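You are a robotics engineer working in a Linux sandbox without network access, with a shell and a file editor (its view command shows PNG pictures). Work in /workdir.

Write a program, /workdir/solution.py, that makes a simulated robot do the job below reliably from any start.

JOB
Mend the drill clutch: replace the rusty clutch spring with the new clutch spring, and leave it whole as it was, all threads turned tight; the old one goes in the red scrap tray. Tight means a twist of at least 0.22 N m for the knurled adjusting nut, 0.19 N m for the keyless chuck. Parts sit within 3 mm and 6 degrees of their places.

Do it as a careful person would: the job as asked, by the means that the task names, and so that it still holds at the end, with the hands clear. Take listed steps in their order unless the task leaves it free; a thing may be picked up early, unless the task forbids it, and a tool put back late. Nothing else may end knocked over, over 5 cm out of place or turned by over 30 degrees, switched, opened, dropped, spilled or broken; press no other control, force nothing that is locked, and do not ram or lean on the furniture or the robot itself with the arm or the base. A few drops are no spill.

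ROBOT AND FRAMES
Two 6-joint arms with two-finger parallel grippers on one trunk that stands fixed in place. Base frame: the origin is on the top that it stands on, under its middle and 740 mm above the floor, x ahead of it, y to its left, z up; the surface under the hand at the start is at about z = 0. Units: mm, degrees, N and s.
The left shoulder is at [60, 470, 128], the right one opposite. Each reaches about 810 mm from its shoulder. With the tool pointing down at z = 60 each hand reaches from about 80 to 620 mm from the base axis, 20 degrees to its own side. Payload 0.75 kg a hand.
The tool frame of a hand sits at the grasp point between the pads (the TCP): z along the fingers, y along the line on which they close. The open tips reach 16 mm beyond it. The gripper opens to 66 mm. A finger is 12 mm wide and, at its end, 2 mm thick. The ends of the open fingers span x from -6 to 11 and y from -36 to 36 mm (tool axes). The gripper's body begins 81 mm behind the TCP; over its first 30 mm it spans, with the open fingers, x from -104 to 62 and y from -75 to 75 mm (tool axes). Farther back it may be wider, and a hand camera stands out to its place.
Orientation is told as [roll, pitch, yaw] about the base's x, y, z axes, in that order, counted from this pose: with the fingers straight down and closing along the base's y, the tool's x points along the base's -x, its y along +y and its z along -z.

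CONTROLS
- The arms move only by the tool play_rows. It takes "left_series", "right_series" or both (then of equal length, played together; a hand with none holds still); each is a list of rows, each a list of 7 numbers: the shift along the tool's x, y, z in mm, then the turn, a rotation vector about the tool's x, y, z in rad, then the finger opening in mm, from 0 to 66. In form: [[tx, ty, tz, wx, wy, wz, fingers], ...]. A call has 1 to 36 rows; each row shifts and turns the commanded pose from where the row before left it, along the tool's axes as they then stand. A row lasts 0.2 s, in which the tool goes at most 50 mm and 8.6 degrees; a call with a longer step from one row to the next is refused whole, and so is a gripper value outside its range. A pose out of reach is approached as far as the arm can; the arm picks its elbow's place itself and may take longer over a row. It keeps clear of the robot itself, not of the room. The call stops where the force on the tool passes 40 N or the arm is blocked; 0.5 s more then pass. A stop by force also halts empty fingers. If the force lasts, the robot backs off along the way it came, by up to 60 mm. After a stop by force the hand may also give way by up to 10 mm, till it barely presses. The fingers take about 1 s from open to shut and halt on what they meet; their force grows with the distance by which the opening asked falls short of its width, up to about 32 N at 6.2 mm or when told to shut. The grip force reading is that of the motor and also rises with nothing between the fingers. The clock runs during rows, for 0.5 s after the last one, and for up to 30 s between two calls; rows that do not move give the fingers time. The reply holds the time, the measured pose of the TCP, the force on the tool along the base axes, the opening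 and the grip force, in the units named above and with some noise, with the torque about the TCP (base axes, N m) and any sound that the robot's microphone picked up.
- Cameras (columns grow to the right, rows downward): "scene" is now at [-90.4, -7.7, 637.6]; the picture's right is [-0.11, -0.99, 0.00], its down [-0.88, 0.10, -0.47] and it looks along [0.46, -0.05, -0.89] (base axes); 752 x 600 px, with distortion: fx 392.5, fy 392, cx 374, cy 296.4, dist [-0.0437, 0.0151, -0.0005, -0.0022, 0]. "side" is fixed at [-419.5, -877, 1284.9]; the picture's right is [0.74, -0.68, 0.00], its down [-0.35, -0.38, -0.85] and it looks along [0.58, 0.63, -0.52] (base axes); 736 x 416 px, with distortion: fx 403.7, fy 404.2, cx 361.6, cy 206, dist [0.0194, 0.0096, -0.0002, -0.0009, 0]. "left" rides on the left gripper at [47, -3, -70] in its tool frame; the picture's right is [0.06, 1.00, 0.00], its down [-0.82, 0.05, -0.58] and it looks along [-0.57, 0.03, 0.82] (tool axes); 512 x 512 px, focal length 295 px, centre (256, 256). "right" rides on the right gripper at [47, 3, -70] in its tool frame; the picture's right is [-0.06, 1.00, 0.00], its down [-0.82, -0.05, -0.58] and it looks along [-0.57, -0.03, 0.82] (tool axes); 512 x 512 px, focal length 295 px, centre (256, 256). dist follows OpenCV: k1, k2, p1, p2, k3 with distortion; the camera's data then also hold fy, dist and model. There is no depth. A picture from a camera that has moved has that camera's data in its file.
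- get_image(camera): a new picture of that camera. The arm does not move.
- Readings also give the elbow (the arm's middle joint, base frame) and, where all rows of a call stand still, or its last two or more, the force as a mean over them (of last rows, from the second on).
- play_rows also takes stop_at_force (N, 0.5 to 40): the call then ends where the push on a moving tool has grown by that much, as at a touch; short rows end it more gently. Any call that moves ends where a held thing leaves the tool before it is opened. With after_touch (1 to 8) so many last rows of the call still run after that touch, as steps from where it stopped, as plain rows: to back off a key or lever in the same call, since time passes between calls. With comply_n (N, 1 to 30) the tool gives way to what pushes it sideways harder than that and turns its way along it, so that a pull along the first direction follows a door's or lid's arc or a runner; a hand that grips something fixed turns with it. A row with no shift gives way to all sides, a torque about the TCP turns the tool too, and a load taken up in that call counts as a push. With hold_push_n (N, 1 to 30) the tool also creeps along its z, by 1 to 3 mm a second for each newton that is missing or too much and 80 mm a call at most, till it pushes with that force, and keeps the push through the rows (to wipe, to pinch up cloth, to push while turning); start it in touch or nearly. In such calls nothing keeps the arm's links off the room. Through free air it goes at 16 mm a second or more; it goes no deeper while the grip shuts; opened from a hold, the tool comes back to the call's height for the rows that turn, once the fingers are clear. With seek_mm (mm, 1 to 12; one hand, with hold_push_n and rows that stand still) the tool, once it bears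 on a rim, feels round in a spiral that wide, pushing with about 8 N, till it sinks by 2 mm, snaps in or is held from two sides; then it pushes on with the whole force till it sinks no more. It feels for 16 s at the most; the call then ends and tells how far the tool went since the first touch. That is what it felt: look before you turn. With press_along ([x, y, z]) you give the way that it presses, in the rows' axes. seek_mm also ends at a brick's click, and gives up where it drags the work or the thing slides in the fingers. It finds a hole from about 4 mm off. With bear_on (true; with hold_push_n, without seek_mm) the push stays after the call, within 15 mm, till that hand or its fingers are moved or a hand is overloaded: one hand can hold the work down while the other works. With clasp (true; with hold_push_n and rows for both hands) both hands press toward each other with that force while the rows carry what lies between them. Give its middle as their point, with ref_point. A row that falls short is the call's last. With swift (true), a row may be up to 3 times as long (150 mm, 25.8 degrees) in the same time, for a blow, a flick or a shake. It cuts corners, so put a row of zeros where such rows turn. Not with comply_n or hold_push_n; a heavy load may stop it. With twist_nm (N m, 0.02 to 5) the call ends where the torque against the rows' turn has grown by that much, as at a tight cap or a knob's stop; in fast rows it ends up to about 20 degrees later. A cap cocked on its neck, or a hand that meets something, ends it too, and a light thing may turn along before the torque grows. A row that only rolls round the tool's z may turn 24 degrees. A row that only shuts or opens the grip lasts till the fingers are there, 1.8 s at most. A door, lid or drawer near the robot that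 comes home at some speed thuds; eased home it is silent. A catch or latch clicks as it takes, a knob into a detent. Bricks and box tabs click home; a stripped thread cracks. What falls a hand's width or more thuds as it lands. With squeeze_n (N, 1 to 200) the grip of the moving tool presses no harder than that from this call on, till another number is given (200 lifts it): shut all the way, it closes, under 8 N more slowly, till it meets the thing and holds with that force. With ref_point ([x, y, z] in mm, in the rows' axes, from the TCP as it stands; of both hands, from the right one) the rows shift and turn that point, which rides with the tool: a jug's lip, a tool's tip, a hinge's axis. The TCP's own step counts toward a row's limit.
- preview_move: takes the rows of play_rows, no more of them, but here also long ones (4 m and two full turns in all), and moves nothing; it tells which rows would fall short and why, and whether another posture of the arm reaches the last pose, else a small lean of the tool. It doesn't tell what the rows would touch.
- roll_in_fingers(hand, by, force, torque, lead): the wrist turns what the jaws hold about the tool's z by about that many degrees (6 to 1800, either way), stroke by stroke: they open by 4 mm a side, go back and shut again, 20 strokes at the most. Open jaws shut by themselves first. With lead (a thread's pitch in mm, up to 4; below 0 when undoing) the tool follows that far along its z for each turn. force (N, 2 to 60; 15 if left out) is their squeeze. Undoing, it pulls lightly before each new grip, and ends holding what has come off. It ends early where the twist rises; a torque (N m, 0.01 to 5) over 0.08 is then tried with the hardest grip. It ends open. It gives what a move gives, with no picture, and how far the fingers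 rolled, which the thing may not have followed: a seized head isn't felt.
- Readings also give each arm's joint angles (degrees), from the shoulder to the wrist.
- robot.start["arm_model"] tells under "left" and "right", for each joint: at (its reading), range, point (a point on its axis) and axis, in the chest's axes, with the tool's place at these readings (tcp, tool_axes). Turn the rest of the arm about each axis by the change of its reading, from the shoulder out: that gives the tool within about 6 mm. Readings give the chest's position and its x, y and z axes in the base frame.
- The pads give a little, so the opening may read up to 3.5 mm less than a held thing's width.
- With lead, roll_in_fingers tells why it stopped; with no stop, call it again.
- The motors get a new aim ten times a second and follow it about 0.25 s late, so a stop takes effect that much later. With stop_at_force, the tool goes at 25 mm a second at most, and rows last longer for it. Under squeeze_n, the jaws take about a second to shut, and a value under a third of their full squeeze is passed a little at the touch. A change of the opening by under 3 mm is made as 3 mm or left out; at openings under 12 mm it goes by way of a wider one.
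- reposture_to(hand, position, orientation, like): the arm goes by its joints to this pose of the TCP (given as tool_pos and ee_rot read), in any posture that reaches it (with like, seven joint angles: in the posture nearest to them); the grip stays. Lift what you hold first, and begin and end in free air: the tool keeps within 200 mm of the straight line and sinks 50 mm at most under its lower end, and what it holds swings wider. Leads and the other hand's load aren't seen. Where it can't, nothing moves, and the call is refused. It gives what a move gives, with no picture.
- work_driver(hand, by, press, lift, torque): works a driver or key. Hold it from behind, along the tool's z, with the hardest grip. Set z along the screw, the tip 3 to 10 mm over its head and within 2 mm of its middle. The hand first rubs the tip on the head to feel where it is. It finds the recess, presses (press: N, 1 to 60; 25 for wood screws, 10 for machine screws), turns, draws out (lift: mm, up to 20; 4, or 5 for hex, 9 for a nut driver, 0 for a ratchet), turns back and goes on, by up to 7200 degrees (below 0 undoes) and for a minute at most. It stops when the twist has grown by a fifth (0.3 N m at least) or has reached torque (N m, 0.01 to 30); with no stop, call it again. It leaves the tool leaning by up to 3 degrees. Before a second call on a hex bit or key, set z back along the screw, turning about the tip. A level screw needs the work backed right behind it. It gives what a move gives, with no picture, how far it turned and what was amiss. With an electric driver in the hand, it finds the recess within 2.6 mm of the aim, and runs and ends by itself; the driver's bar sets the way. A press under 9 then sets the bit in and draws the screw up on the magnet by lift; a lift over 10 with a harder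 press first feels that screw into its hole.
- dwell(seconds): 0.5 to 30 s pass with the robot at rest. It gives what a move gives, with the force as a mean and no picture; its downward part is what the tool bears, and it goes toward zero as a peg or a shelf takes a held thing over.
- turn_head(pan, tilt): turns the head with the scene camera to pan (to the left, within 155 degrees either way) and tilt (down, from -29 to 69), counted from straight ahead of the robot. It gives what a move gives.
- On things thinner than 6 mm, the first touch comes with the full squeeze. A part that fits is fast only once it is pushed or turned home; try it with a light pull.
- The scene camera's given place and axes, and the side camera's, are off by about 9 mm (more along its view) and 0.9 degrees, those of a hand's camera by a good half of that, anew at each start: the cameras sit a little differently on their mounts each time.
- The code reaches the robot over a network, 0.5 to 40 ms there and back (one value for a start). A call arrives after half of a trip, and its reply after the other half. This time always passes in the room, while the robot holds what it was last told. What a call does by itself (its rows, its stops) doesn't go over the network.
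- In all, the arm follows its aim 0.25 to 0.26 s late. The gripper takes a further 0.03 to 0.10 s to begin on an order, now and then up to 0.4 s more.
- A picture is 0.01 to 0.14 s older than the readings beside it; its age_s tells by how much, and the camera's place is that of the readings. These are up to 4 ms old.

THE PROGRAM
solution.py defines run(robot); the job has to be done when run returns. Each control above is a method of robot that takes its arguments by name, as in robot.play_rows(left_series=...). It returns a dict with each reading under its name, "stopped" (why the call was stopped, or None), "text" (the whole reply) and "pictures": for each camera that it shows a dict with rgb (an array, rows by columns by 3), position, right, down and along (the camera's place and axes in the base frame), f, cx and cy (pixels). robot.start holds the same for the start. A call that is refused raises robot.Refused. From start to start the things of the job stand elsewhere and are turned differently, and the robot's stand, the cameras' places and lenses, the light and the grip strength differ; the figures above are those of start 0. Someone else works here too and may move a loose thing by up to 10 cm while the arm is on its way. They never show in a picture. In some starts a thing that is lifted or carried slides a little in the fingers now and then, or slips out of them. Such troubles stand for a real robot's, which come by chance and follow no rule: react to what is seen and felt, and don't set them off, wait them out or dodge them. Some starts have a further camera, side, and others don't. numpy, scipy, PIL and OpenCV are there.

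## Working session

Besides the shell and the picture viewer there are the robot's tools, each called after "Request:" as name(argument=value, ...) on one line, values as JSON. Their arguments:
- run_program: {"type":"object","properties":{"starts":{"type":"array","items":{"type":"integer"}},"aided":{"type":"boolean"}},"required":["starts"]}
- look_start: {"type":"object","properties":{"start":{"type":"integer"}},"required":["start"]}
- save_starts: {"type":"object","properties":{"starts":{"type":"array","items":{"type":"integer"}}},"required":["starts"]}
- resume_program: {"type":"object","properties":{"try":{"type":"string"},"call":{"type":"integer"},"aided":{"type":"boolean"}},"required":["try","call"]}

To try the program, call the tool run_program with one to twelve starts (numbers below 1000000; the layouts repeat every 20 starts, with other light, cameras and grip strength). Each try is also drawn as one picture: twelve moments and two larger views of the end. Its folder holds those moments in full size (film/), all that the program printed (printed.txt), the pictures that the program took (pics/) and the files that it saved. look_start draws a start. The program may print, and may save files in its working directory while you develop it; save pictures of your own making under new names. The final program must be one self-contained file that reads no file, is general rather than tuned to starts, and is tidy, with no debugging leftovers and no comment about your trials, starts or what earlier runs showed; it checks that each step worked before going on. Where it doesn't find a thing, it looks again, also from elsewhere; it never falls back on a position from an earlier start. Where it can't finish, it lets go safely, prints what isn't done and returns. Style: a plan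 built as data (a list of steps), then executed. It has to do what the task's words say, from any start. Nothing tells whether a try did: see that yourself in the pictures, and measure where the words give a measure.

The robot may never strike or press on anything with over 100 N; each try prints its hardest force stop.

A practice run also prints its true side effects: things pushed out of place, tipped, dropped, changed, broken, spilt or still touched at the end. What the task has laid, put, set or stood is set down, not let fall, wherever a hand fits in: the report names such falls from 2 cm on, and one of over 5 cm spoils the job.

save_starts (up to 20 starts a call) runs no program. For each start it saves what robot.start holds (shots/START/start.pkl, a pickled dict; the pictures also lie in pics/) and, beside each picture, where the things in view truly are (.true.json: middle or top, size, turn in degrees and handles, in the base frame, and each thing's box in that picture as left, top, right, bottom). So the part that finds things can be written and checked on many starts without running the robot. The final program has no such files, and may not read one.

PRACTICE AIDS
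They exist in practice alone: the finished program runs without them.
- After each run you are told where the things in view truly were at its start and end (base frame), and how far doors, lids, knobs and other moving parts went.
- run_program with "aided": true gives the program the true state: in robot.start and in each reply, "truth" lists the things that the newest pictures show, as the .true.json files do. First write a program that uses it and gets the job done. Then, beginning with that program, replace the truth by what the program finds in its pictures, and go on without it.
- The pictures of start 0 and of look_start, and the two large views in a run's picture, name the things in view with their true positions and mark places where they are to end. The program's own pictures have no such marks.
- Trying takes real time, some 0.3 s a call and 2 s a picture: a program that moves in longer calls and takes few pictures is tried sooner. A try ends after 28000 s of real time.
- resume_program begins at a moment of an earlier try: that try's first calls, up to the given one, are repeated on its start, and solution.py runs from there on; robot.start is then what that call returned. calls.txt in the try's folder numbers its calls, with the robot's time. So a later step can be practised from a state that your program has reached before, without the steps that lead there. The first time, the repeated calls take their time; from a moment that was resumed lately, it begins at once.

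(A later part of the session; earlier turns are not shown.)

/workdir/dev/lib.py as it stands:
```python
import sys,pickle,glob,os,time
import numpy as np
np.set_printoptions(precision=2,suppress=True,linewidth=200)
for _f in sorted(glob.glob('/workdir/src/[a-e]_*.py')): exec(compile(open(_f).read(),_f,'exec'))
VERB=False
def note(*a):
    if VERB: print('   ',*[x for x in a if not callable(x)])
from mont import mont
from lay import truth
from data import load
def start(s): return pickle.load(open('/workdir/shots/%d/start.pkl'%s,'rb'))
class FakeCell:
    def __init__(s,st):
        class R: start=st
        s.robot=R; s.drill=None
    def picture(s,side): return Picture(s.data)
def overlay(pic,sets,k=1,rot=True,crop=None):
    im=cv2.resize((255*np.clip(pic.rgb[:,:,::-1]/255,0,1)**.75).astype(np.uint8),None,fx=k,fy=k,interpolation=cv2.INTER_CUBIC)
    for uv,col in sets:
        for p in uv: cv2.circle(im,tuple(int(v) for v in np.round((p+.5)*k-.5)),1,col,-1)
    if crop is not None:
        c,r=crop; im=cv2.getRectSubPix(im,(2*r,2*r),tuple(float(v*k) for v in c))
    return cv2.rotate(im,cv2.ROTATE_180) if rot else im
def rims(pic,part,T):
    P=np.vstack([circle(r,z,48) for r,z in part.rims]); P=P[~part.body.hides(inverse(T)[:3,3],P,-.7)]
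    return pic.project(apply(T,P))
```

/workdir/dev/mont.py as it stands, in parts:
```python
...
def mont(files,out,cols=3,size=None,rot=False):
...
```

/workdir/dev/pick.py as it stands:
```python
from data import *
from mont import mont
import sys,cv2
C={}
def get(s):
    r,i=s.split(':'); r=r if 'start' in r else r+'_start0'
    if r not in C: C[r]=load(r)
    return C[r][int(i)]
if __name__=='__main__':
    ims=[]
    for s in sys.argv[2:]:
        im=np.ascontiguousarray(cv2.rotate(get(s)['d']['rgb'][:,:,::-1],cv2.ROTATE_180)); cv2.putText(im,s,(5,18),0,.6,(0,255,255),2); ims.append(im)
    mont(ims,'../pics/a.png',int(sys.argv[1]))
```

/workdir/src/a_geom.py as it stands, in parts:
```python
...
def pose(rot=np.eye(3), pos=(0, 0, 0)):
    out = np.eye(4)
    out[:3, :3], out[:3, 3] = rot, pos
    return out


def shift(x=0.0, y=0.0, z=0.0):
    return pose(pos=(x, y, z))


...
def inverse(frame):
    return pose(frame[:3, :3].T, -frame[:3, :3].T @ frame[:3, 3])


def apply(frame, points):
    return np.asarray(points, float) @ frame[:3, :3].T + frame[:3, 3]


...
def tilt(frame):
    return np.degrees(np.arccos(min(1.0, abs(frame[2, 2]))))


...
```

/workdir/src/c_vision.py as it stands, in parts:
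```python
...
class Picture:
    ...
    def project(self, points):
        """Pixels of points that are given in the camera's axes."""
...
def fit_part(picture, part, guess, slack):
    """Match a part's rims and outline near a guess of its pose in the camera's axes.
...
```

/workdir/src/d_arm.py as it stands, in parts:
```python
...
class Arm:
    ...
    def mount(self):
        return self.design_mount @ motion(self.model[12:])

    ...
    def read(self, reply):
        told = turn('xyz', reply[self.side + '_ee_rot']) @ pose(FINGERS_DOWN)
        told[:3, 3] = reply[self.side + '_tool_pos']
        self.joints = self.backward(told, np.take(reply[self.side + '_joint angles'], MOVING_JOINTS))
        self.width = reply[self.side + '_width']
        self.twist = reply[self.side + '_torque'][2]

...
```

```bash
cd /workdir; cat dev/data.py dev/lay.py dev/mont.py; cat dev/base1.py; cat solution.py; cat runs/020_start0/calls.txt | head -20; ls runs/020_start0 runs/019_start1
```

```text
import pickle,glob,numpy as np,os
from lay import truth
def load(run,cams=('left','right')):
    out=[]; last=None
    for ent in pickle.load(open('/workdir/runs/'+run+'/log.pkl','rb')):
        name,k,o=ent[:3]
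        if 'left_tool_pos' in o: last={a:b for a,b in o.items() if a!='pictures'}
        if name=='get_image' and k['camera'] in cams and last: out.append(dict(h=k['camera'],d=o['pictures'][k['camera']],o=last,run=run,truth=o.get('truth')))
    return out
def startof(run): return int(run.split('start')[1])
def drill(run): return np.array([*truth(startof(run)%20)['keyless chuck']['centre'][:2],0.])
import json,glob,numpy as np,cv2
from mont import mont
def truth(s):
    T={}
    for f in glob.glob(f'/workdir/shots/{s}/pics/*.true.json'):
        j=json.load(open(f))
        for t in (j if isinstance(j,list) else j.get('things',j)):
            T.setdefault(t['name'],t)
    return T
if __name__=='__main__':
  ims=[]
  for s in range(20):
    T=truth(s)
    im=np.full((330,460,3),255,np.uint8)
    P=lambda x,y:(int(250-y*.4),int(300-x*.4))
    def box(c,sz,yaw,col):
        a=np.radians(yaw); R=np.array([[np.cos(a),-np.sin(a)],[np.sin(a),np.cos(a)]])
        pts=[P(*(np.array(c[:2])+R@(np.array(sz[:2])/2*k))) for k in([1,1],[1,-1],[-1,-1],[-1,1])]
        cv2.polylines(im,[np.array(pts)],True,col,1)
    out=[]
    for n,t in T.items():
        c=t.get('centre') or t.get('top')
        box(c,t['size'],t['yaw'],(0,0,255) if 'scrap' in n else (255,0,0) if 'spring' in n or 'spares' in n else (0,0,0))
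        out.append((n[:9],[int(v) for v in c[:2]],int(t['yaw'])))
        if 'chuck' in n: box([c[0]+75,c[1]],[260,140],0,(90,90,90))
    for y in(470,-470): cv2.circle(im,P(60,y),40,(0,0,0),1)
    cv2.circle(im,P(0,0),18,(0,0,0),1)
    cv2.putText(im,str(s),(5,20),0,.7,(0,0,0),2); cv2.rectangle(im,(0,0),(459,329),(0,0,0))
    print(s,sorted(out)); ims.append(im)
  mont(ims,'/workdir/pics/a.png',4)
import sys,cv2,numpy as np,glob,os
def mont(files,out,cols=3,size=None,rot=False):
    ims=[]
    for f in files:
        im=cv2.imread(f) if isinstance(f,str) else f
        if rot: im=cv2.rotate(im,cv2.ROTATE_180)
        if size: im=cv2.resize(im,(size,size) if np.isscalar(size) else size,interpolation=cv2.INTER_CUBIC if (size if np.isscalar(size) else size[0])>im.shape[1] else cv2.INTER_AREA)
        im=np.ascontiguousarray(im)
        if isinstance(f,str): cv2.putText(im,os.path.basename(f)[:-4],(5,18),0,.6,(0,255,255),2)
        ims.append(im)
    h=max(i.shape[0] for i in ims); w=max(i.shape[1] for i in ims)
    ims=[np.pad(i,((0,h-i.shape[0]),(0,w-i.shape[1]),(0,0))) for i in ims]
    while len(ims)%cols: ims.append(np.zeros_like(ims[0]))
    cv2.imwrite(out,np.vstack([np.hstack(ims[r:r+cols]) for r in range(0,len(ims),cols)]))
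if __name__=='__main__':
    out,cols,size,rot=sys.argv[1],int(sys.argv[2]),int(sys.argv[3]),int(sys.argv[4])
    mont(sys.argv[5:],out,cols,size or None,rot)
import numpy as np, cv2, pickle, time
from scipy.spatial.transform import Rotation as Rot
R0=np.diag([-1.,1,-1])
def rpy2R(rpy): return Rot.from_euler('xyz',rpy,degrees=True).as_matrix()@R0
def R2rpy(R): return Rot.from_matrix(R@R0).as_euler('xyz',degrees=True)
class Dev:
    def __init__(s,robot):
        s.r=robot; s.last=robot.start; s.log=[]; s.n=0
        s.w={h:robot.start[h+'_width'] for h in('left','right')}
        s.cmd={h:s.pose(h) for h in('left','right')}
    def sync(s,h): s.cmd[h]=s.pose(h)
    def pose(s,h): return np.array(s.last[h+'_tool_pos'],float), rpy2R(s.last[h+'_ee_rot'])
    def call(s,name,**k):
        try: o=getattr(s.r,name)(**k)
        except s.r.Refused as e:
            print('REFUSED',name,e); return None
        if 'left_tool_pos' in o: s.last=o
        s.n+=1
        s.log.append((name,k,{a:b for a,b in o.items()},dict(s.cmd)))
        return o
    def extra(s,o):
        return [l for l in o['text'].split('\n') if not any(l.startswith(k) for k in('left_','right_','chest','clock','head','left joints','right joints'))]
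    def show(s,h,tag=''):
        o=s.last
        print(s.n,tag,'t',o['clock'],h[0],'p',o[h+'_tool_pos'],'r',o[h+'_ee_rot'],'F',o[h+'_force'],'T',o[h+'_torque'],'w',o[h+'_width'],o[h+'_grip_force'],'q',o[h+'_joint angles'],o['stopped'],s.extra(o))
    def rows(s,h,p,R,w=None,step=30,dstep=6):
        p0,R0_=s.cmd[h]
        if w is not None: s.w[h]=w
        rv=Rot.from_matrix(R0_.T@R).as_rotvec()
        n=int(max(1,np.ceil(np.linalg.norm(p-p0)/step),np.ceil(np.degrees(np.linalg.norm(rv))/dstep)))
        out=[]
        for i in range(n):
            Ri=R0_@Rot.from_rotvec(rv*i/n).as_matrix()
            out.append([*map(float,Ri.T@(p-p0)/n),*map(float,rv/n),float(s.w[h])])
        s.cmd[h]=(p,R)
        return out
    def go(s,h,p,rpy,w=None,step=30,dstep=6,tag='',wait=0,**k):
        R=rpy2R(rpy) if np.ndim(rpy)==1 else rpy
        rows=s.rows(h,np.array(p,float),R,w,step,dstep)+[[0,0,0,0,0,0,float(s.w[h])]]*wait
        for i in range(0,len(rows),36):
            o=s.call('play_rows',**{h+'_series':rows[i:i+36]},**k)
        s.show(h,tag+' go %s %s'%(np.round(p,1),np.round(R2rpy(R),1)))
        return o
    def rel(s,h,dp,w=None,**k):
        return s.go(h,s.cmd[h][0]+np.array(dp,float),s.cmd[h][1],w,**k)
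    def grip(s,h,w,**k):
        s.w[h]=w
        o=s.call('play_rows',**{h+'_series':[[0,0,0,0,0,0,w]]},**k); s.show(h,'grip %s'%w); return o
    def roll(s,h,**k):
        o=s.call('roll_in_fingers',hand=h,**k); s.show(h,'roll %s'%k); return o
    def pic(s,c,tr=()):
        o=s.call('get_image',camera=c)
        for t in o.get('truth',[]):
            if any(k in t['name'] for k in tr): print('   truth',t)
        return o['pictures'][c]
    def save(s):
        pickle.dump(s.log,open('log.pkl','wb'))
def spin(d,h,deg,dz=0,step=20,**k):
    """deg>0 clockwise from above (about tool z); dz along tool z"""
    n=int(np.ceil(abs(deg)/step))
    rows=[[0,0,dz/n,0,0,float(np.radians(deg/n)),float(d.w[h])]]*n
    p,R=d.cmd[h]
    d.cmd[h]=(p+R[:,2]*dz,R@Rot.from_rotvec([0,0,np.radians(deg)]).as_matrix())
    o=d.call('play_rows',**{h+'_series':rows},**k); d.show(h,'spin %s'%deg); return o
def goto(d,h,p,rpy,n=3,tol=1.0,**k):
    p=np.array(p,float); R=rpy2R(rpy)
    d.go(h,p+getattr(d,'off',0),R,**k)
    for i in range(n):
        e=p-d.pose(h)[0]
        if np.abs(e).max()<tol: break
        d.rel(h,0.7*e)
def repo(d,h,p,rpy,**k):
    o=d.call('reposture_to',hand=h,position=[float(x) for x in p],orientation=[float(x) for x in rpy],**k)
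    d.cmd[h]=(np.array(p,float),rpy2R(rpy)); d.show(h,'repo %s %s'%(p,rpy)); return o
import numpy as np, cv2, pickle, time
from scipy.spatial.transform import Rotation as Rot
R0=np.diag([-1.,1,-1])
def rpy2R(rpy): return Rot.from_euler('xyz',rpy,degrees=True).as_matrix()@R0
def R2rpy(R): return Rot.from_matrix(R@R0).as_euler('xyz',degrees=True)
class Dev:
    def __init__(s,robot):
        s.r=robot; s.last=robot.start; s.log=[]; s.n=0
        s.w={h:robot.start[h+'_width'] for h in('left','right')}
        s.cmd={h:s.pose(h) for h in('left','right')}
    def sync(s,h): s.cmd[h]=s.pose(h)
    def pose(s,h): return np.array(s.last[h+'_tool_pos'],float), rpy2R(s.last[h+'_ee_rot'])
    def call(s,name,**k):
        try: o=getattr(s.r,name)(**k)
        except s.r.Refused as e:
            print('REFUSED',name,e); return None
        if 'left_tool_pos' in o: s.last=o
        s.n+=1
        s.log.append((name,k,{a:b for a,b in o.items()},dict(s.cmd)))
        return o
    def extra(s,o):
        return [l for l in o['text'].split('\n') if not any(l.startswith(k) for k in('left_','right_','chest','clock','head','left joints','right joints'))]
    def show(s,h,tag=''):
        o=s.last
        print(s.n,tag,'t',o['clock'],h[0],'p',o[h+'_tool_pos'],'r',o[h+'_ee_rot'],'F',o[h+'_force'],'T',o[h+'_torque'],'w',o[h+'_width'],o[h+'_grip_force'],'q',o[h+'_joint angles'],o['stopped'],s.extra(o))
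    def rows(s,h,p,R,w=None,step=30,dstep=6):
        p0,R0_=s.cmd[h]
        if w is not None: s.w[h]=w
        rv=Rot.from_matrix(R0_.T@R).as_rotvec()
        n=int(max(1,np.ceil(np.linalg.norm(p-p0)/step),np.ceil(np.degrees(np.linalg.norm(rv))/dstep)))
        out=[]
        for i in range(n):
            Ri=R0_@Rot.from_rotvec(rv*i/n).as_matrix()
            out.append([*map(float,Ri.T@(p-p0)/n),*map(float,rv/n),float(s.w[h])])
        s.cmd[h]=(p,R)
        return out
    def go(s,h,p,rpy,w=None,step=30,dstep=6,tag='',wait=0,**k):
        R=rpy2R(rpy) if np.ndim(rpy)==1 else rpy
        rows=s.rows(h,np.array(p,float),R,w,step,dstep)+[[0,0,0,0,0,0,float(s.w[h])]]*wait
        for i in range(0,len(rows),36):
            o=s.call('play_rows',**{h+'_series':rows[i:i+36]},**k)
        s.show(h,tag+' go %s %s'%(np.round(p,1),np.round(R2rpy(R),1)))
        return o
    def rel(s,h,dp,w=None,**k):
        return s.go(h,s.cmd[h][0]+np.array(dp,float),s.cmd[h][1],w,**k)
    def grip(s,h,w,**k):
        s.w[h]=w
        o=s.call('play_rows',**{h+'_series':[[0,0,0,0,0,0,w]]},**k); s.show(h,'grip %s'%w); return o
    def roll(s,h,**k):
        o=s.call('roll_in_fingers',hand=h,**k); s.show(h,'roll %s'%k); return o
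    def pic(s,c,tr=()):
        o=s.call('get_image',camera=c)
        for t in o.get('truth',[]):
            if any(k in t['name'] for k in tr): print('   truth',t)
        return o['pictures'][c]
    def save(s):
        pickle.dump(s.log,open('log.pkl','wb'))
def spin(d,h,deg,dz=0,step=20,**k):
    """deg>0 clockwise from above (about tool z); dz along tool z"""
    n=int(np.ceil(abs(deg)/step))
    rows=[[0,0,dz/n,0,0,float(np.radians(deg/n)),float(d.w[h])]]*n
    p,R=d.cmd[h]
    d.cmd[h]=(p+R[:,2]*dz,R@Rot.from_rotvec([0,0,np.radians(deg)]).as_matrix())
    o=d.call('play_rows',**{h+'_series':rows},**k); d.show(h,'spin %s'%deg); return o
def goto(d,h,p,rpy,n=3,tol=1.0,**k):
    p=np.array(p,float); R=rpy2R(rpy)
    d.go(h,p+getattr(d,'off',0),R,**k)
    for i in range(n):
        e=p-d.pose(h)[0]
        if np.abs(e).max()<tol: break
        d.rel(h,0.7*e)
def repo(d,h,p,rpy,**k):
    o=d.call('reposture_to',hand=h,position=[float(x) for x in p],orientation=[float(x) for x in rpy],**k)
    d.cmd[h]=(np.array(p,float),rpy2R(rpy)); d.show(h,'repo %s %s'%(p,rpy)); return o
import numpy as np,pickle
from scipy.spatial.transform import Rotation as Rot
R0=np.diag([-1.,1,-1])
def rpy2R(rpy): return Rot.from_euler('xyz',rpy,degrees=True).as_matrix()@R0
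def R2rpy(R): return Rot.from_matrix(R@R0).as_euler('xyz',degrees=True)
IDX=[0,1,3,4,5,6]
class Chain:
    def __init__(s,start,h):
        m=start['arm_model'][h]; c=np.array([0,0,128.])
        s.at=np.array(m['at'])[IDX]; s.pt=np.array(m['point'])[IDX]+c
        s.ax=np.array(m['axis'])[IDX]; s.ax/=np.linalg.norm(s.ax,axis=1)[:,None]
        s.tcp=np.array(m['tcp'])+c; s.R=Rot.from_matrix(np.array(m['tool_axes']).T).as_matrix()
    def fk(s,q):
        R=np.eye(3); t=np.zeros(3); ax=[];pt=[]
        for i in range(6):
            ax.append(R@s.ax[i]); pt.append(R@s.pt[i]+t)
            Ri=Rot.from_rotvec(s.ax[i]*np.radians(q[i]-s.at[i])).as_matrix()
            t=t+R@(s.pt[i]-Ri@s.pt[i]); R=R@Ri
        p=R@s.tcp+t; ax=np.array(ax); pt=np.array(pt)
        J=np.vstack([np.cross(ax,p-pt).T,ax.T])
        return p,R@s.R,J
    def ik(s,p,R,q):
        q=np.array(q,float)
        for _ in range(50):
            p1,R1,J=s.fk(q)
            e=np.r_[p-p1,200*Rot.from_matrix(R@R1.T).as_rotvec()]
            J=J.copy(); J[3:]*=200
            d=np.linalg.solve(J.T@J+1*np.eye(6),J.T@e)
            q+=np.degrees(np.clip(d,-.2,.2))
            if np.abs(d).max()<1e-6: break
        return q
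def run(robot):
    d=Dev(robot); rng=np.random.default_rng(int(abs(robot.start['left_force'][0])*100))
    out=[]
    for h,sg in(('left',1),('right',-1)):
        ch=Chain(robot.start,h); S=np.array([60,470*sg])
        def rd(): return ch.ik(*d.pose(h),np.array(d.last[h+'_joint angles'])[IDX])
        def step(q,tag,**k):
            p,R,_=ch.fk(q); d.go(h,p,R,**k); out.append((h,tag,q.copy(),rd(),d.last['clock'],d.last[h+'_force'],d.last[h+'_torque']))
        d.show=lambda *a:None
        az=115*sg; u=np.array([np.cos(np.radians(az)),np.sin(np.radians(az))])
        repo(d,h,[*(S+300*u),300],[0,0,az])
        for r,z in((300,70),(400,200),(510,190)):
            P=S+r*u
            repo(d,h,[*P,z+35],[0,0,az])
            q0=ch.ik(np.array([*P,z]),rpy2R([0,0,az]),rd()); step(q0,'down'); q=q0.copy()
            for i in range(24):
                if i%6==5: step(q,'wait',wait=5); continue
                q=q0+np.clip(.6*(q-q0)+rng.normal(size=6)*[.3,.8,.6,.7,.5,.5],-2.5,2.5)
                step(q,'rnd')
            q1=q.copy()
            for a in(120,-120,0): q1[5]=q[5]+a; p,R,_=ch.fk(q1); spin(d,h,-(q1[5]-out[-1][2][5])); out.append((h,'roll',q1.copy(),rd(),d.last['clock'],d.last[h+'_force'],d.last[h+'_torque']))
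            for dz in(25,20,15,10,5,0,-5,-10,-5,0,5,10): step(ch.ik(np.array([*P,z+dz]),rpy2R([0,0,az]),q0),'z%d'%dz)
        repo(d,h,[*(S+300*u),300],[0,0,az])
        repo(d,h,[300,470*sg,325],[0,0,0])
    pickle.dump(out,open('lag.pkl','wb')); print(len(out),{t for o in d.log for t in d.extra(o[2])})
1 3.0 s reposture_to
2 4.5 s reposture_to
3 5.4 s play_rows
4 6.2 s play_rows
5 6.9 s play_rows
6 7.6 s play_rows
7 8.3 s play_rows
8 9.1 s play_rows
9 10.8 s play_rows
10 11.7 s play_rows
11 12.6 s play_rows
12 13.3 s play_rows
13 14.0 s play_rows
14 14.7 s play_rows
15 16.5 s play_rows
16 17.2 s play_rows
17 17.9 s play_rows
18 18.6 s play_rows
19 19.4 s play_rows
20 20.2 s play_rows
runs/019_start1:
calls.txt
film
film.png
log.pkl
pics
printed.txt
solution.py

runs/020_start0:
calls.txt
film
film.png
lag.pkl
pics
printed.txt
solution.py
```

View /workdir/start0/pics/000_scene.png

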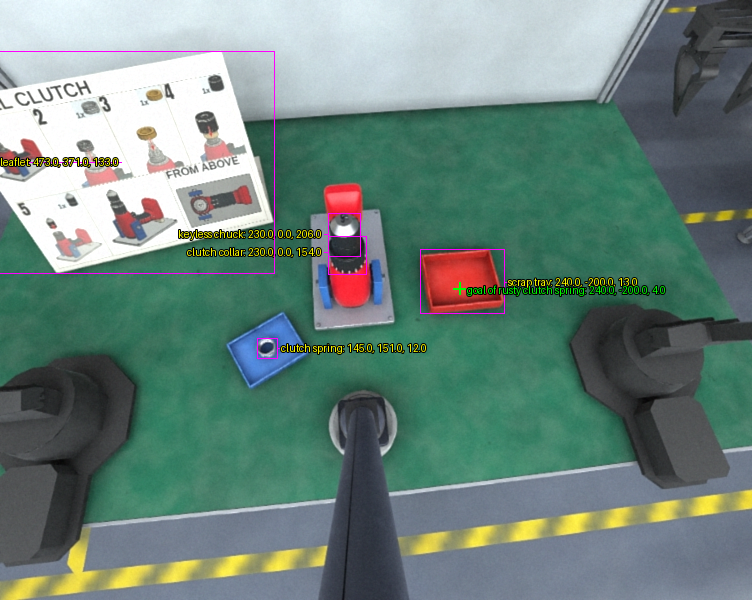

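```bash
cd /workdir/dev; python3 lay.py; cp ../pics/a.png ../pics/lay.png; python3 pick.py 4 016:1 016:4 016:5 015:0 015:3 015:4 010:10 009:0 010:13 009:29 010:2 009:16
```

```text
0 [('clutch co', [230, 0], -90), ('clutch sp', [145, 151], -62), ('keyless c', [230, 0], -90), ('leaflet', [473, 371], -79), ('red scrap', [240, -200], -90), ('scrap tra', [240, -200], -90)]
1 [('clutch co', [280, -100], -90), ('clutch sp', [220, 87], -72), ('keyless c', [280, -100], -90), ('red scrap', [290, -300], -90), ('scrap tra', [290, -300], -90)]
2 [('clutch co', [180, 100], -90), ('clutch sp', [220, 258], -108), ('keyless c', [180, 100], -90), ('leaflet', [454, 416], -91), ('red scrap', [190, -100], -90), ('spares tr', [220, 258], -108)]
3 [('clutch co', [180, -50], -90), ('clutch sp', [162, 99], -98), ('keyless c', [180, -50], -90), ('leaflet', [523, 180], -83), ('red scrap', [190, -250], -90), ('scrap tra', [190, -250], -90)]
4 [('clutch co', [280, 0], -90), ('clutch sp', [240, 191], -65), ('keyless c', [280, 0], -90), ('leaflet', [482, 367], -91), ('red scrap', [290, -200], -90), ('scrap tra', [290, -200], -90), ('spares tr', [240, 191], -65)]
5 [('clutch co', [180, 100], -90), ('clutch sp', [246, 335], -105), ('keyless c', [180, 100], -90), ('leaflet', [458, 399], -95), ('red scrap', [190, -100], -90), ('spares tr', [246, 335], -105)]
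6 [('clutch co', [130, -50], -90), ('clutch sp', [128, 177], -117), ('keyless c', [130, -50], -90), ('leaflet', [408, 240], -106), ('red scrap', [140, -250], -90), ('scrap tra', [140, -250], -90)]
7 [('clutch co', [180, 50], -90), ('clutch sp', [275, 213], -60), ('keyless c', [180, 50], -90), ('leaflet', [511, 344], -101), ('red scrap', [190, -150], -90), ('spares tr', [275, 213], -60)]
8 [('clutch co', [280, -100], -90), ('clutch sp', [407, 96], -115), ('keyless c', [280, -100], -90), ('red scrap', [290, -300], -90), ('scrap tra', [290, -300], -90)]
9 [('clutch co', [180, -100], -90), ('clutch sp', [151, 64], -75), ('keyless c', [180, -100], -90), ('leaflet', [412, 230], -87), ('red scrap', [190, -300], -90), ('scrap tra', [190, -300], -90)]
10 [('clutch co', [230, 50], -90), ('clutch sp', [330, 254], -68), ('keyless c', [230, 50], -90), ('leaflet', [585, 335], -79), ('red scrap', [240, -150], -90), ('spares tr', [330, 254], -68)]
11 [('clutch co', [180, 100], -90), ('clutch sp', [202, 289], -97), ('keyless c', [180, 100], -90), ('leaflet', [459, 392], -94), ('red scrap', [190, -100], -90), ('spares tr', [202, 289], -97)]
12 [('clutch co', [280, 50], -90), ('clutch sp', [336, 266], -58), ('keyless c', [280, 50], -90), ('leaflet', [603, 349], -82), ('red scrap', [290, -150], -90), ('spares tr', [336, 266], -58)]
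13 [('clutch co', [280, 0], -90), ('clutch sp', [202, 156], -93), ('keyless c', [280, 0], -90), ('leaflet', [499, 336], -100), ('red scrap', [290, -200], -90), ('scrap tra', [290, -200], -90)]
14 [('clutch co', [180, 0], -90), ('clutch sp', [244, 178], -75), ('keyless c', [180, 0], -90), ('leaflet', [566, 195], -90), ('red scrap', [190, -200], -90), ('scrap tra', [190, -200], -90), ('spares tr', [244, 178], -75)]
15 [('clutch co', [230, 0], -90), ('clutch sp', [138, 169], -65), ('keyless c', [230, 0], -90), ('leaflet', [527, 317], -79), ('red scrap', [240, -200], -90), ('scrap tra', [240, -200], -90)]
16 [('clutch co', [230, 50], -90), ('clutch sp', [244, 224], -119), ('keyless c', [230, 50], -90), ('leaflet', [503, 369], -100), ('red scrap', [240, -150], -90), ('spares tr', [244, 224], -119)]
17 [('clutch co', [230, 50], -90), ('clutch sp', [337, 224], -115), ('keyless c', [230, 50], -90), ('leaflet', [579, 316], -81), ('red scrap', [240, -150], -90), ('spares tr', [337, 224], -115)]
18 [('clutch co', [180, 100], -90), ('clutch sp', [118, 312], -66), ('keyless c', [180, 100], -90), ('leaflet', [576, 276], -89), ('red scrap', [190, -100], -90), ('spares tr', [118, 312], -66)]
19 [('clutch co', [180, 0], -90), ('clutch sp', [80, 178], -64), ('keyless c', [180, 0], -90), ('leaflet', [510, 240], -70), ('red scrap', [190, -200], -90), ('scrap tra', [190, -200], -90)]
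```

View /workdir/pics/lay.png

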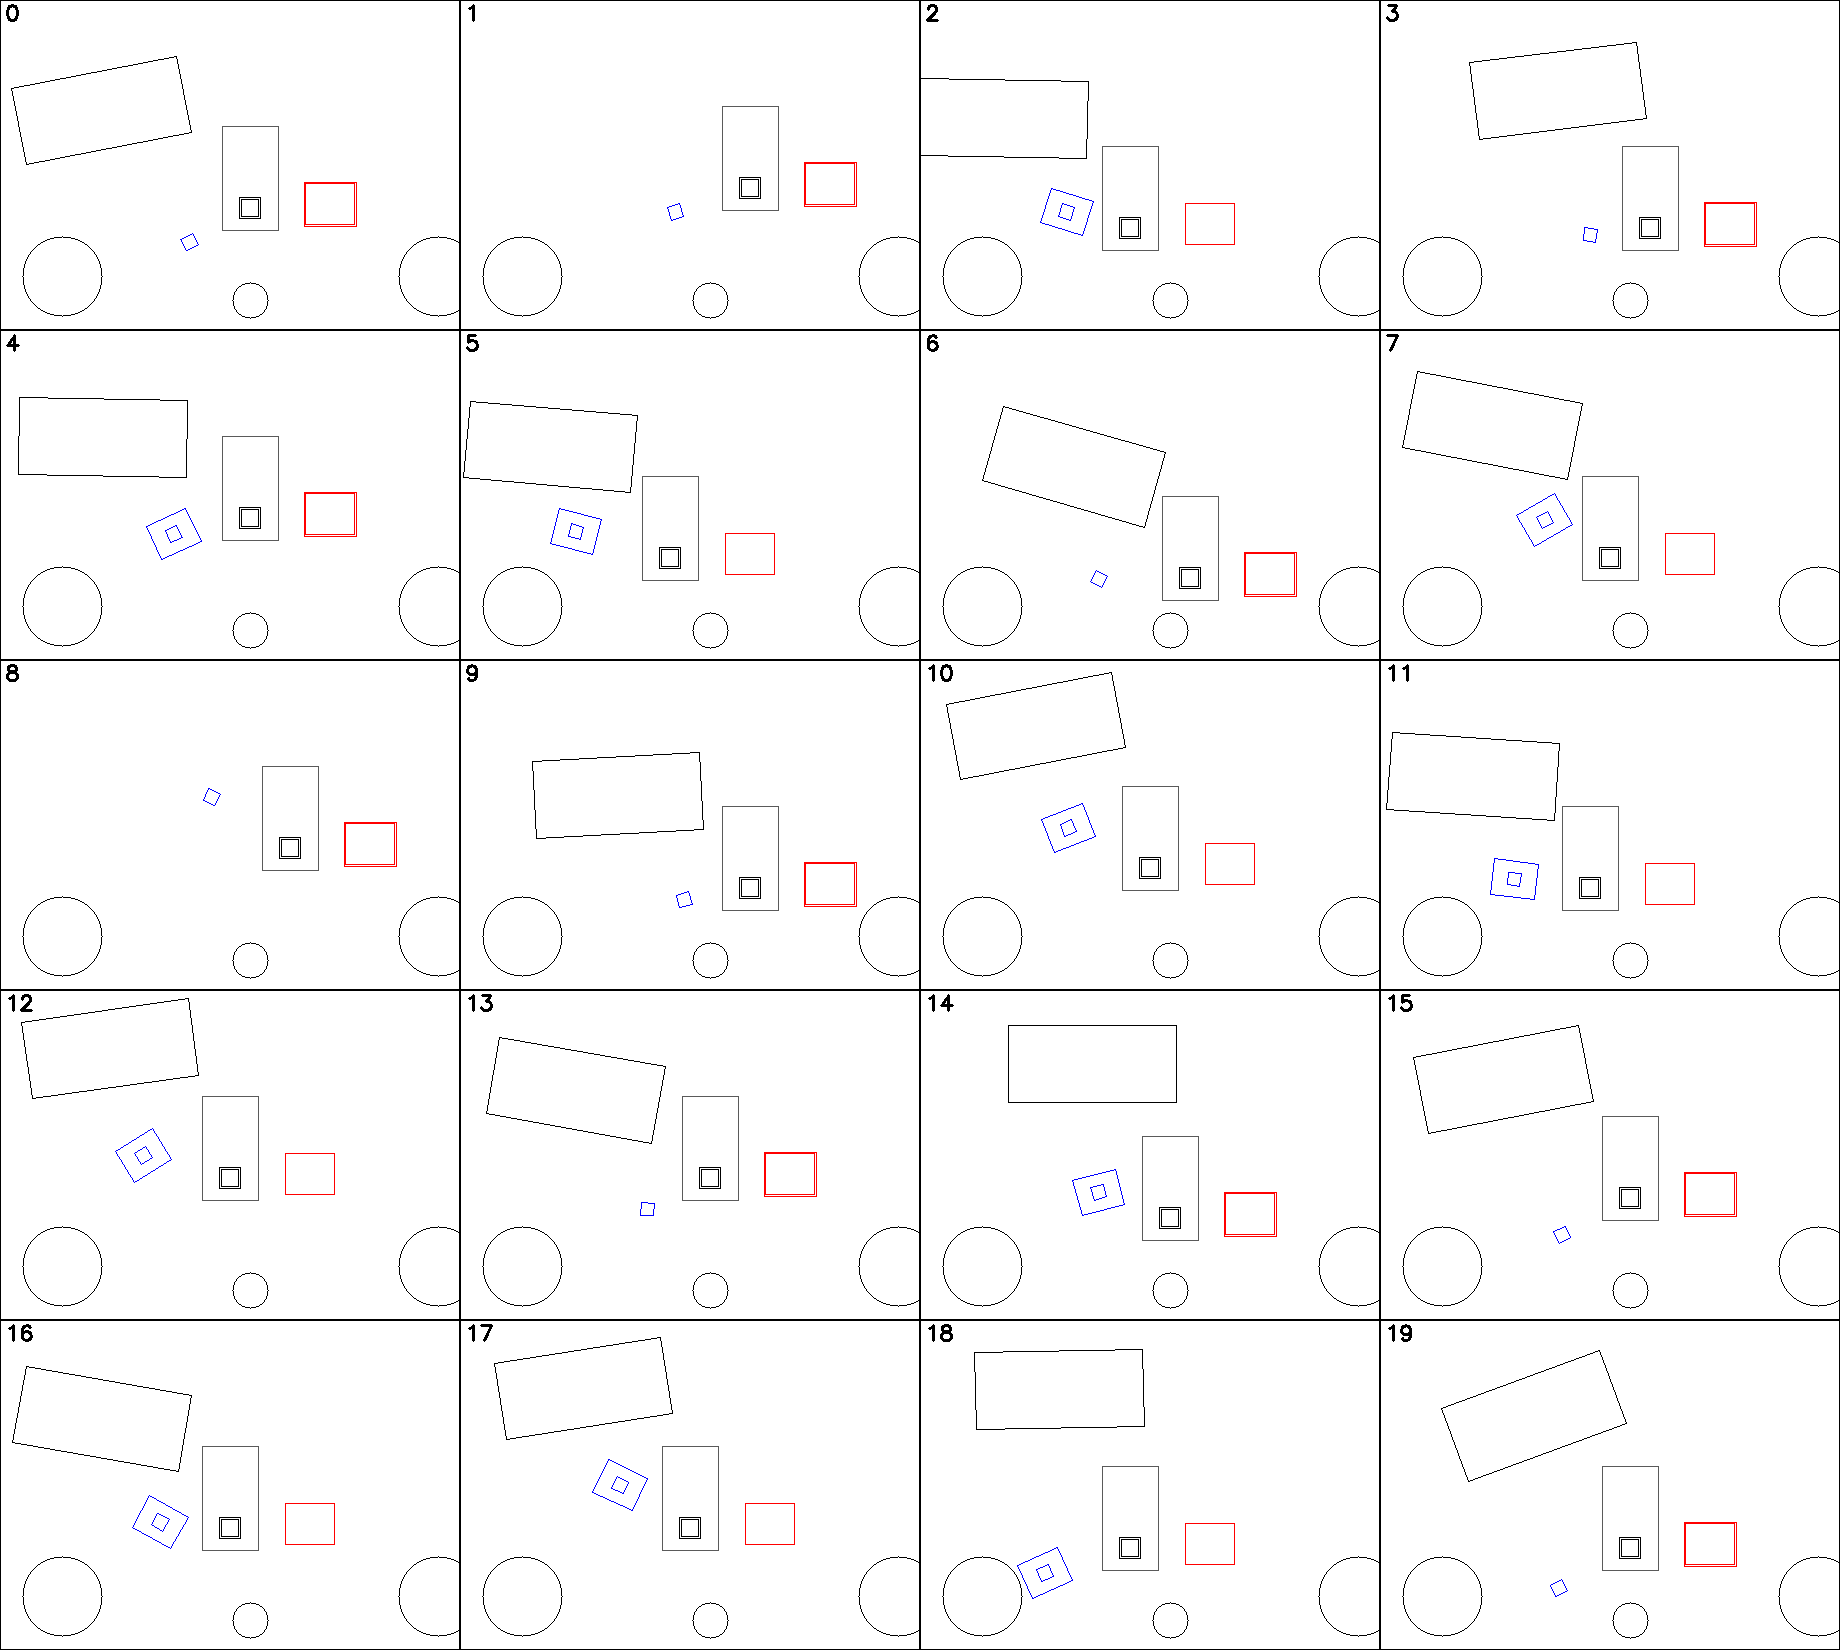

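View /workdir/pics/a.png

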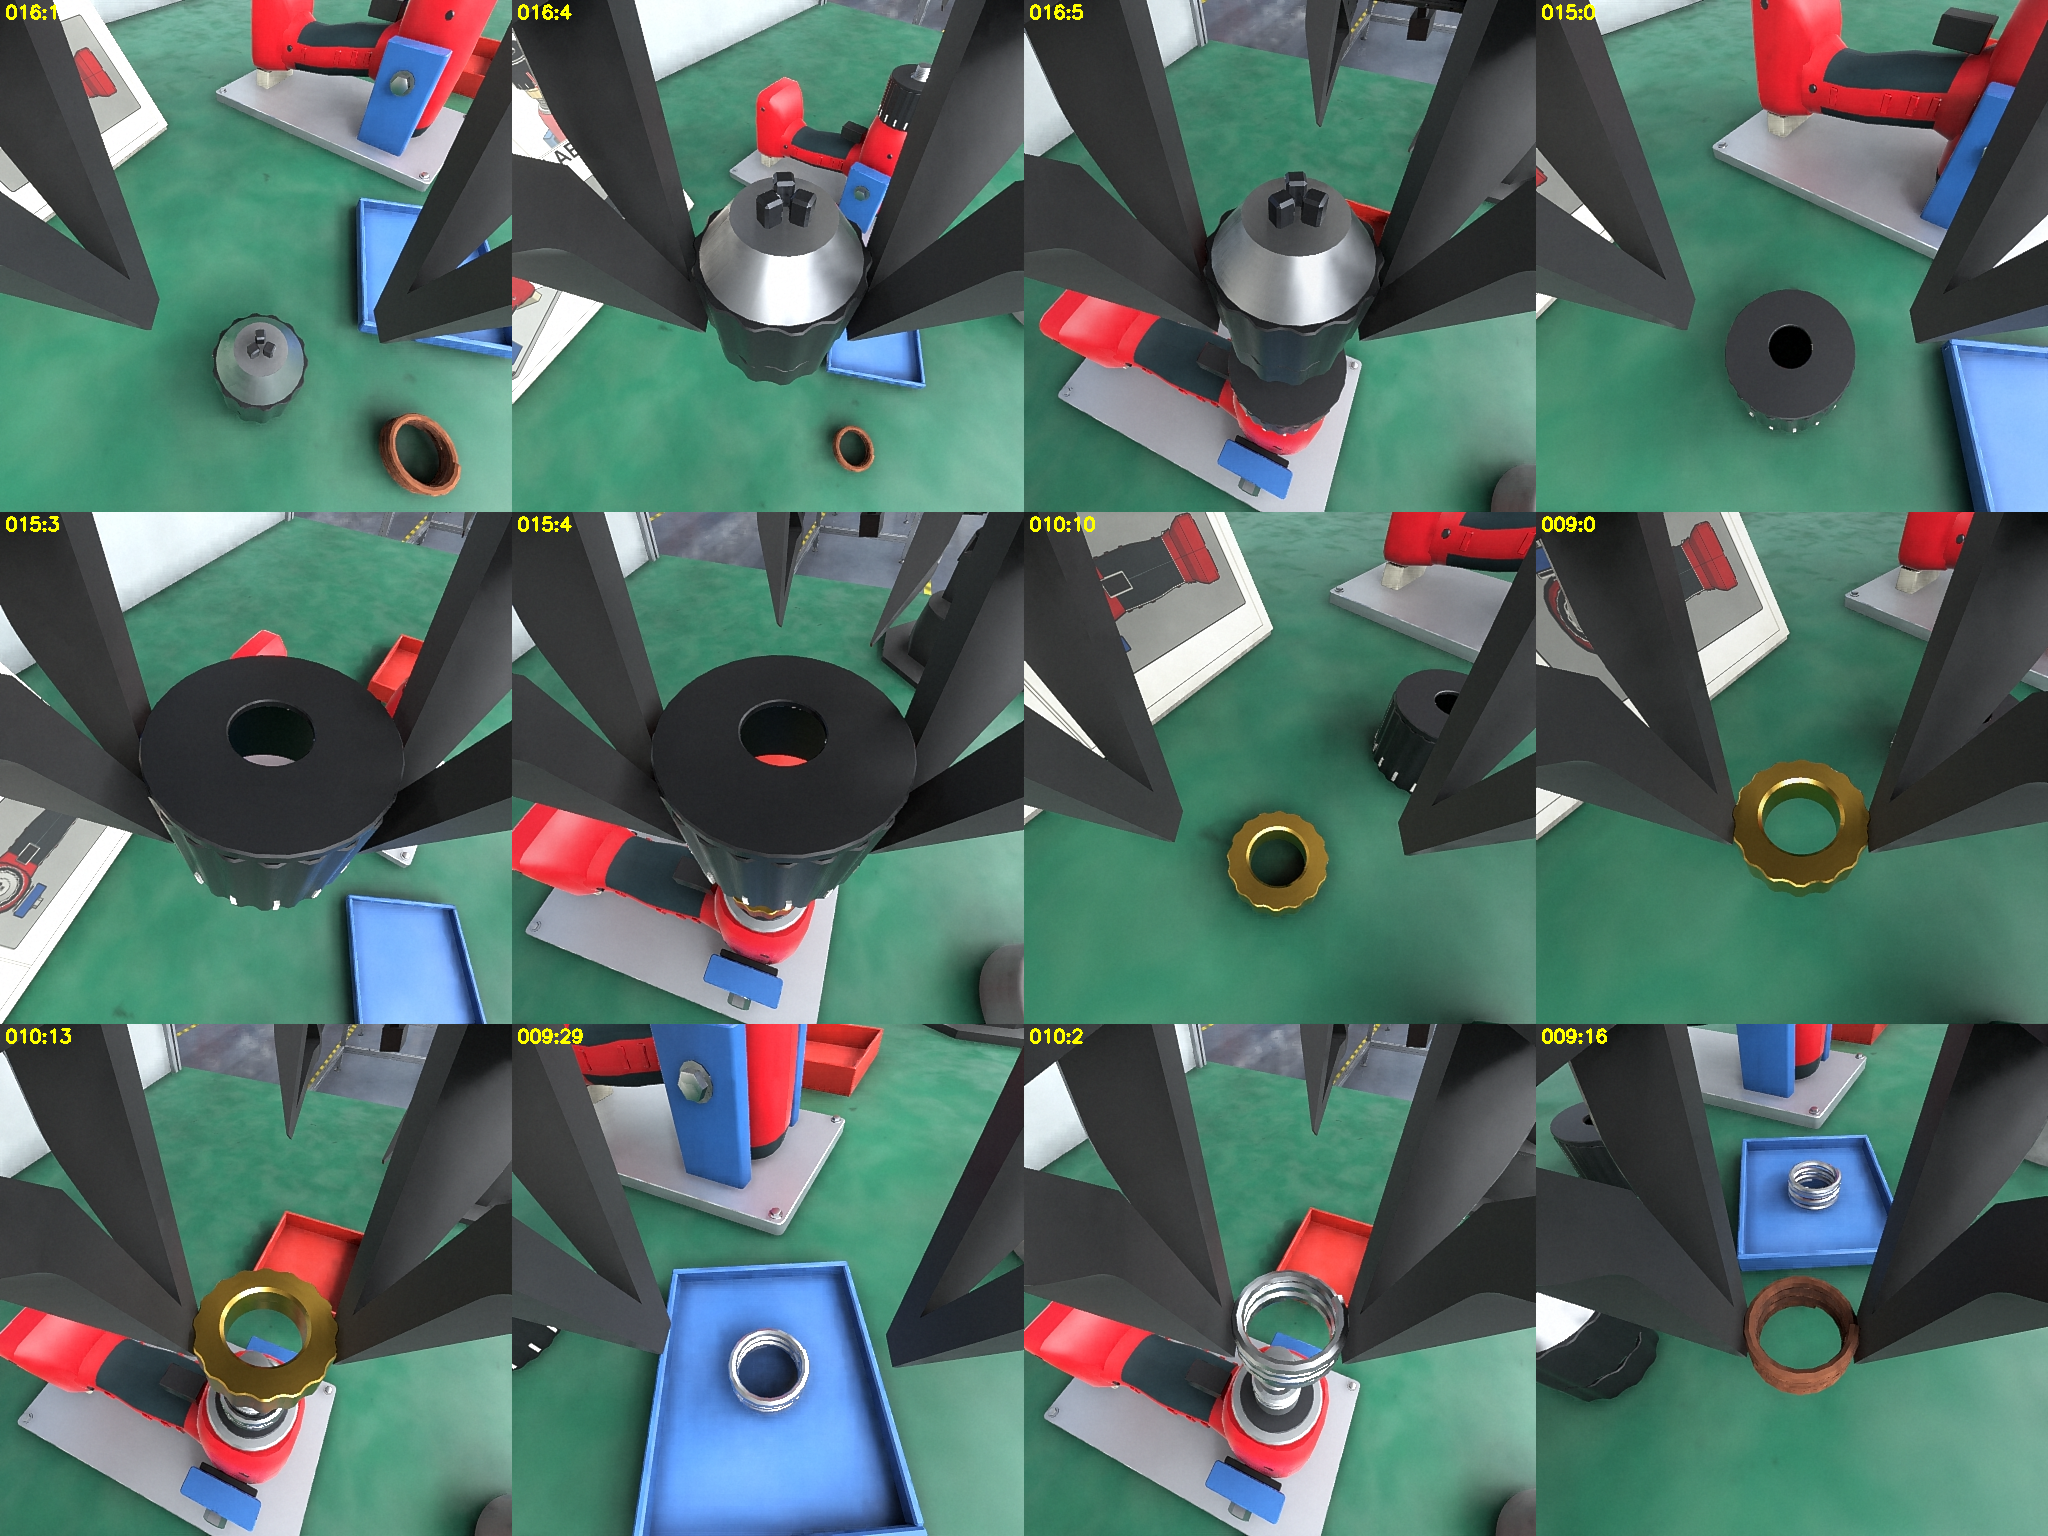

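```bash
cd /workdir/dev; cat > t2.py <<'E'
from lib import *
import lib
from pick import get
lib.VERB=False
st=start(0); cell=FakeCell(st); cell.drill=shift(230,0,0); arm=Arm(cell,'left')
def look(s):
    g=get(s); arm.read(g['o']); cell.data=g['d']; return arm.look()
for s in '009:29 016:1 015:0 010:10'.split(): look(s)
arm.part=NUT; arm.hold=shift(3,0,18)@pose(FINGERS_DOWN)
for s in '010:2 010:13 015:4 016:5 009:16'.split(): look(s)
arm.part=None
print(len(arm.drill_fixes),len(arm.finger_fixes),arm.model)
pickle.dump((arm.drill_fixes,arm.finger_fixes,arm.model),open('cal0.pkl','wb'))
ims=[]
for s,part,how in [('016:1',CHUCK,0),('016:4',CHUCK,'h'),('016:5',CHUCK,'h'),('015:0',COLLAR,0),('015:3',COLLAR,'h'),('015:4',COLLAR,'h'),('010:10',NUT,0),('009:0',NUT,'h'),('010:13',NUT,'h'),('009:29',NEW_SPRING,4),('010:2',NEW_SPRING,'h'),('009:16',OLD_SPRING,'h')]:
    arm.part=part; arm.hold=shift(3,0,16+part.tips)@pose(FINGERS_DOWN)
    pic=look(s); t=time.time()
    if how=='h':
        g=inverse(arm.mount)@arm.hold; q,T=fit_part(pic,part,g,[6,1.5,10,6]); H=arm.mount@T
        print(s,part.name,round(q,2),H[:3,3],round(tilt(H),1),'t',round(time.time()-t,2))
    else:
        p=apply(arm.tool,FINGERTIPS); g=inverse(pic.pose)@shift(p[0],p[1],how); q,T=fit_part(pic,part,g,[20,20,0,0]); H=pic.pose@T
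        print(s,part.name,round(q,2),H[:3,3],p,'t',round(time.time()-t,2))
    c=pic.project(apply(T,[[0,0,part.height*.7]]))[0]
    k=3 if part.radius<21 and not(part is CHUCK and how=='h') or how==0 else 1.7
    ims.append(overlay(pic,[(rims(pic,part,T),(255,0,255))],k,crop=(c,240)))
mont(ims,'../pics/a.png',4)
E
python3 t2.py
```

```text
9 4 [-0.32  0.01  0.7   1.27 -1.46 -0.6  -0.6   1.76 -0.32 -0.   -0.    0.    2.32  5.15  8.05 -0.    0.    0.  ]
016:1 chuck 0.47 [187.94 283.44  -0.  ] [188.29 282.66  92.01] t 0.11
016:4 chuck 0.45 [-2.   -0.55 33.68] 0.6 t 0.24
016:5 chuck 0.44 [-2.25 -0.5  33.54] 0.8 t 0.25
015:0 collar 0.55 [269.88 180.2   -0.  ] [267.51 178.67  72.56] t 0.08
015:3 collar 0.6 [-1.49 -0.52 17.09] 0.7 t 0.23
015:4 collar 0.63 [-1.49 -0.33 17.09] 0.7 t 0.23
010:10 adjusting nut 0.7 [285.14 278.09  -0.  ] [282.64 276.53  43.82] t 0.08
009:0 adjusting nut 0.69 [ 0.25 -0.   23.77] 0.0 t 0.25
010:13 adjusting nut 0.65 [ 1.69 -0.   20.06] 0.0 t 0.27
009:29 new spring 0.67 [145.31 151.03   4.  ] [143.13 151.45  47.24] t 0.08
010:2 new spring 0.57 [-1.61  0.21 20.59] 2.4 t 0.24
009:16 rusty spring 0.53 [ 1.88 -0.41 20.36] 0.6 t 0.24
```

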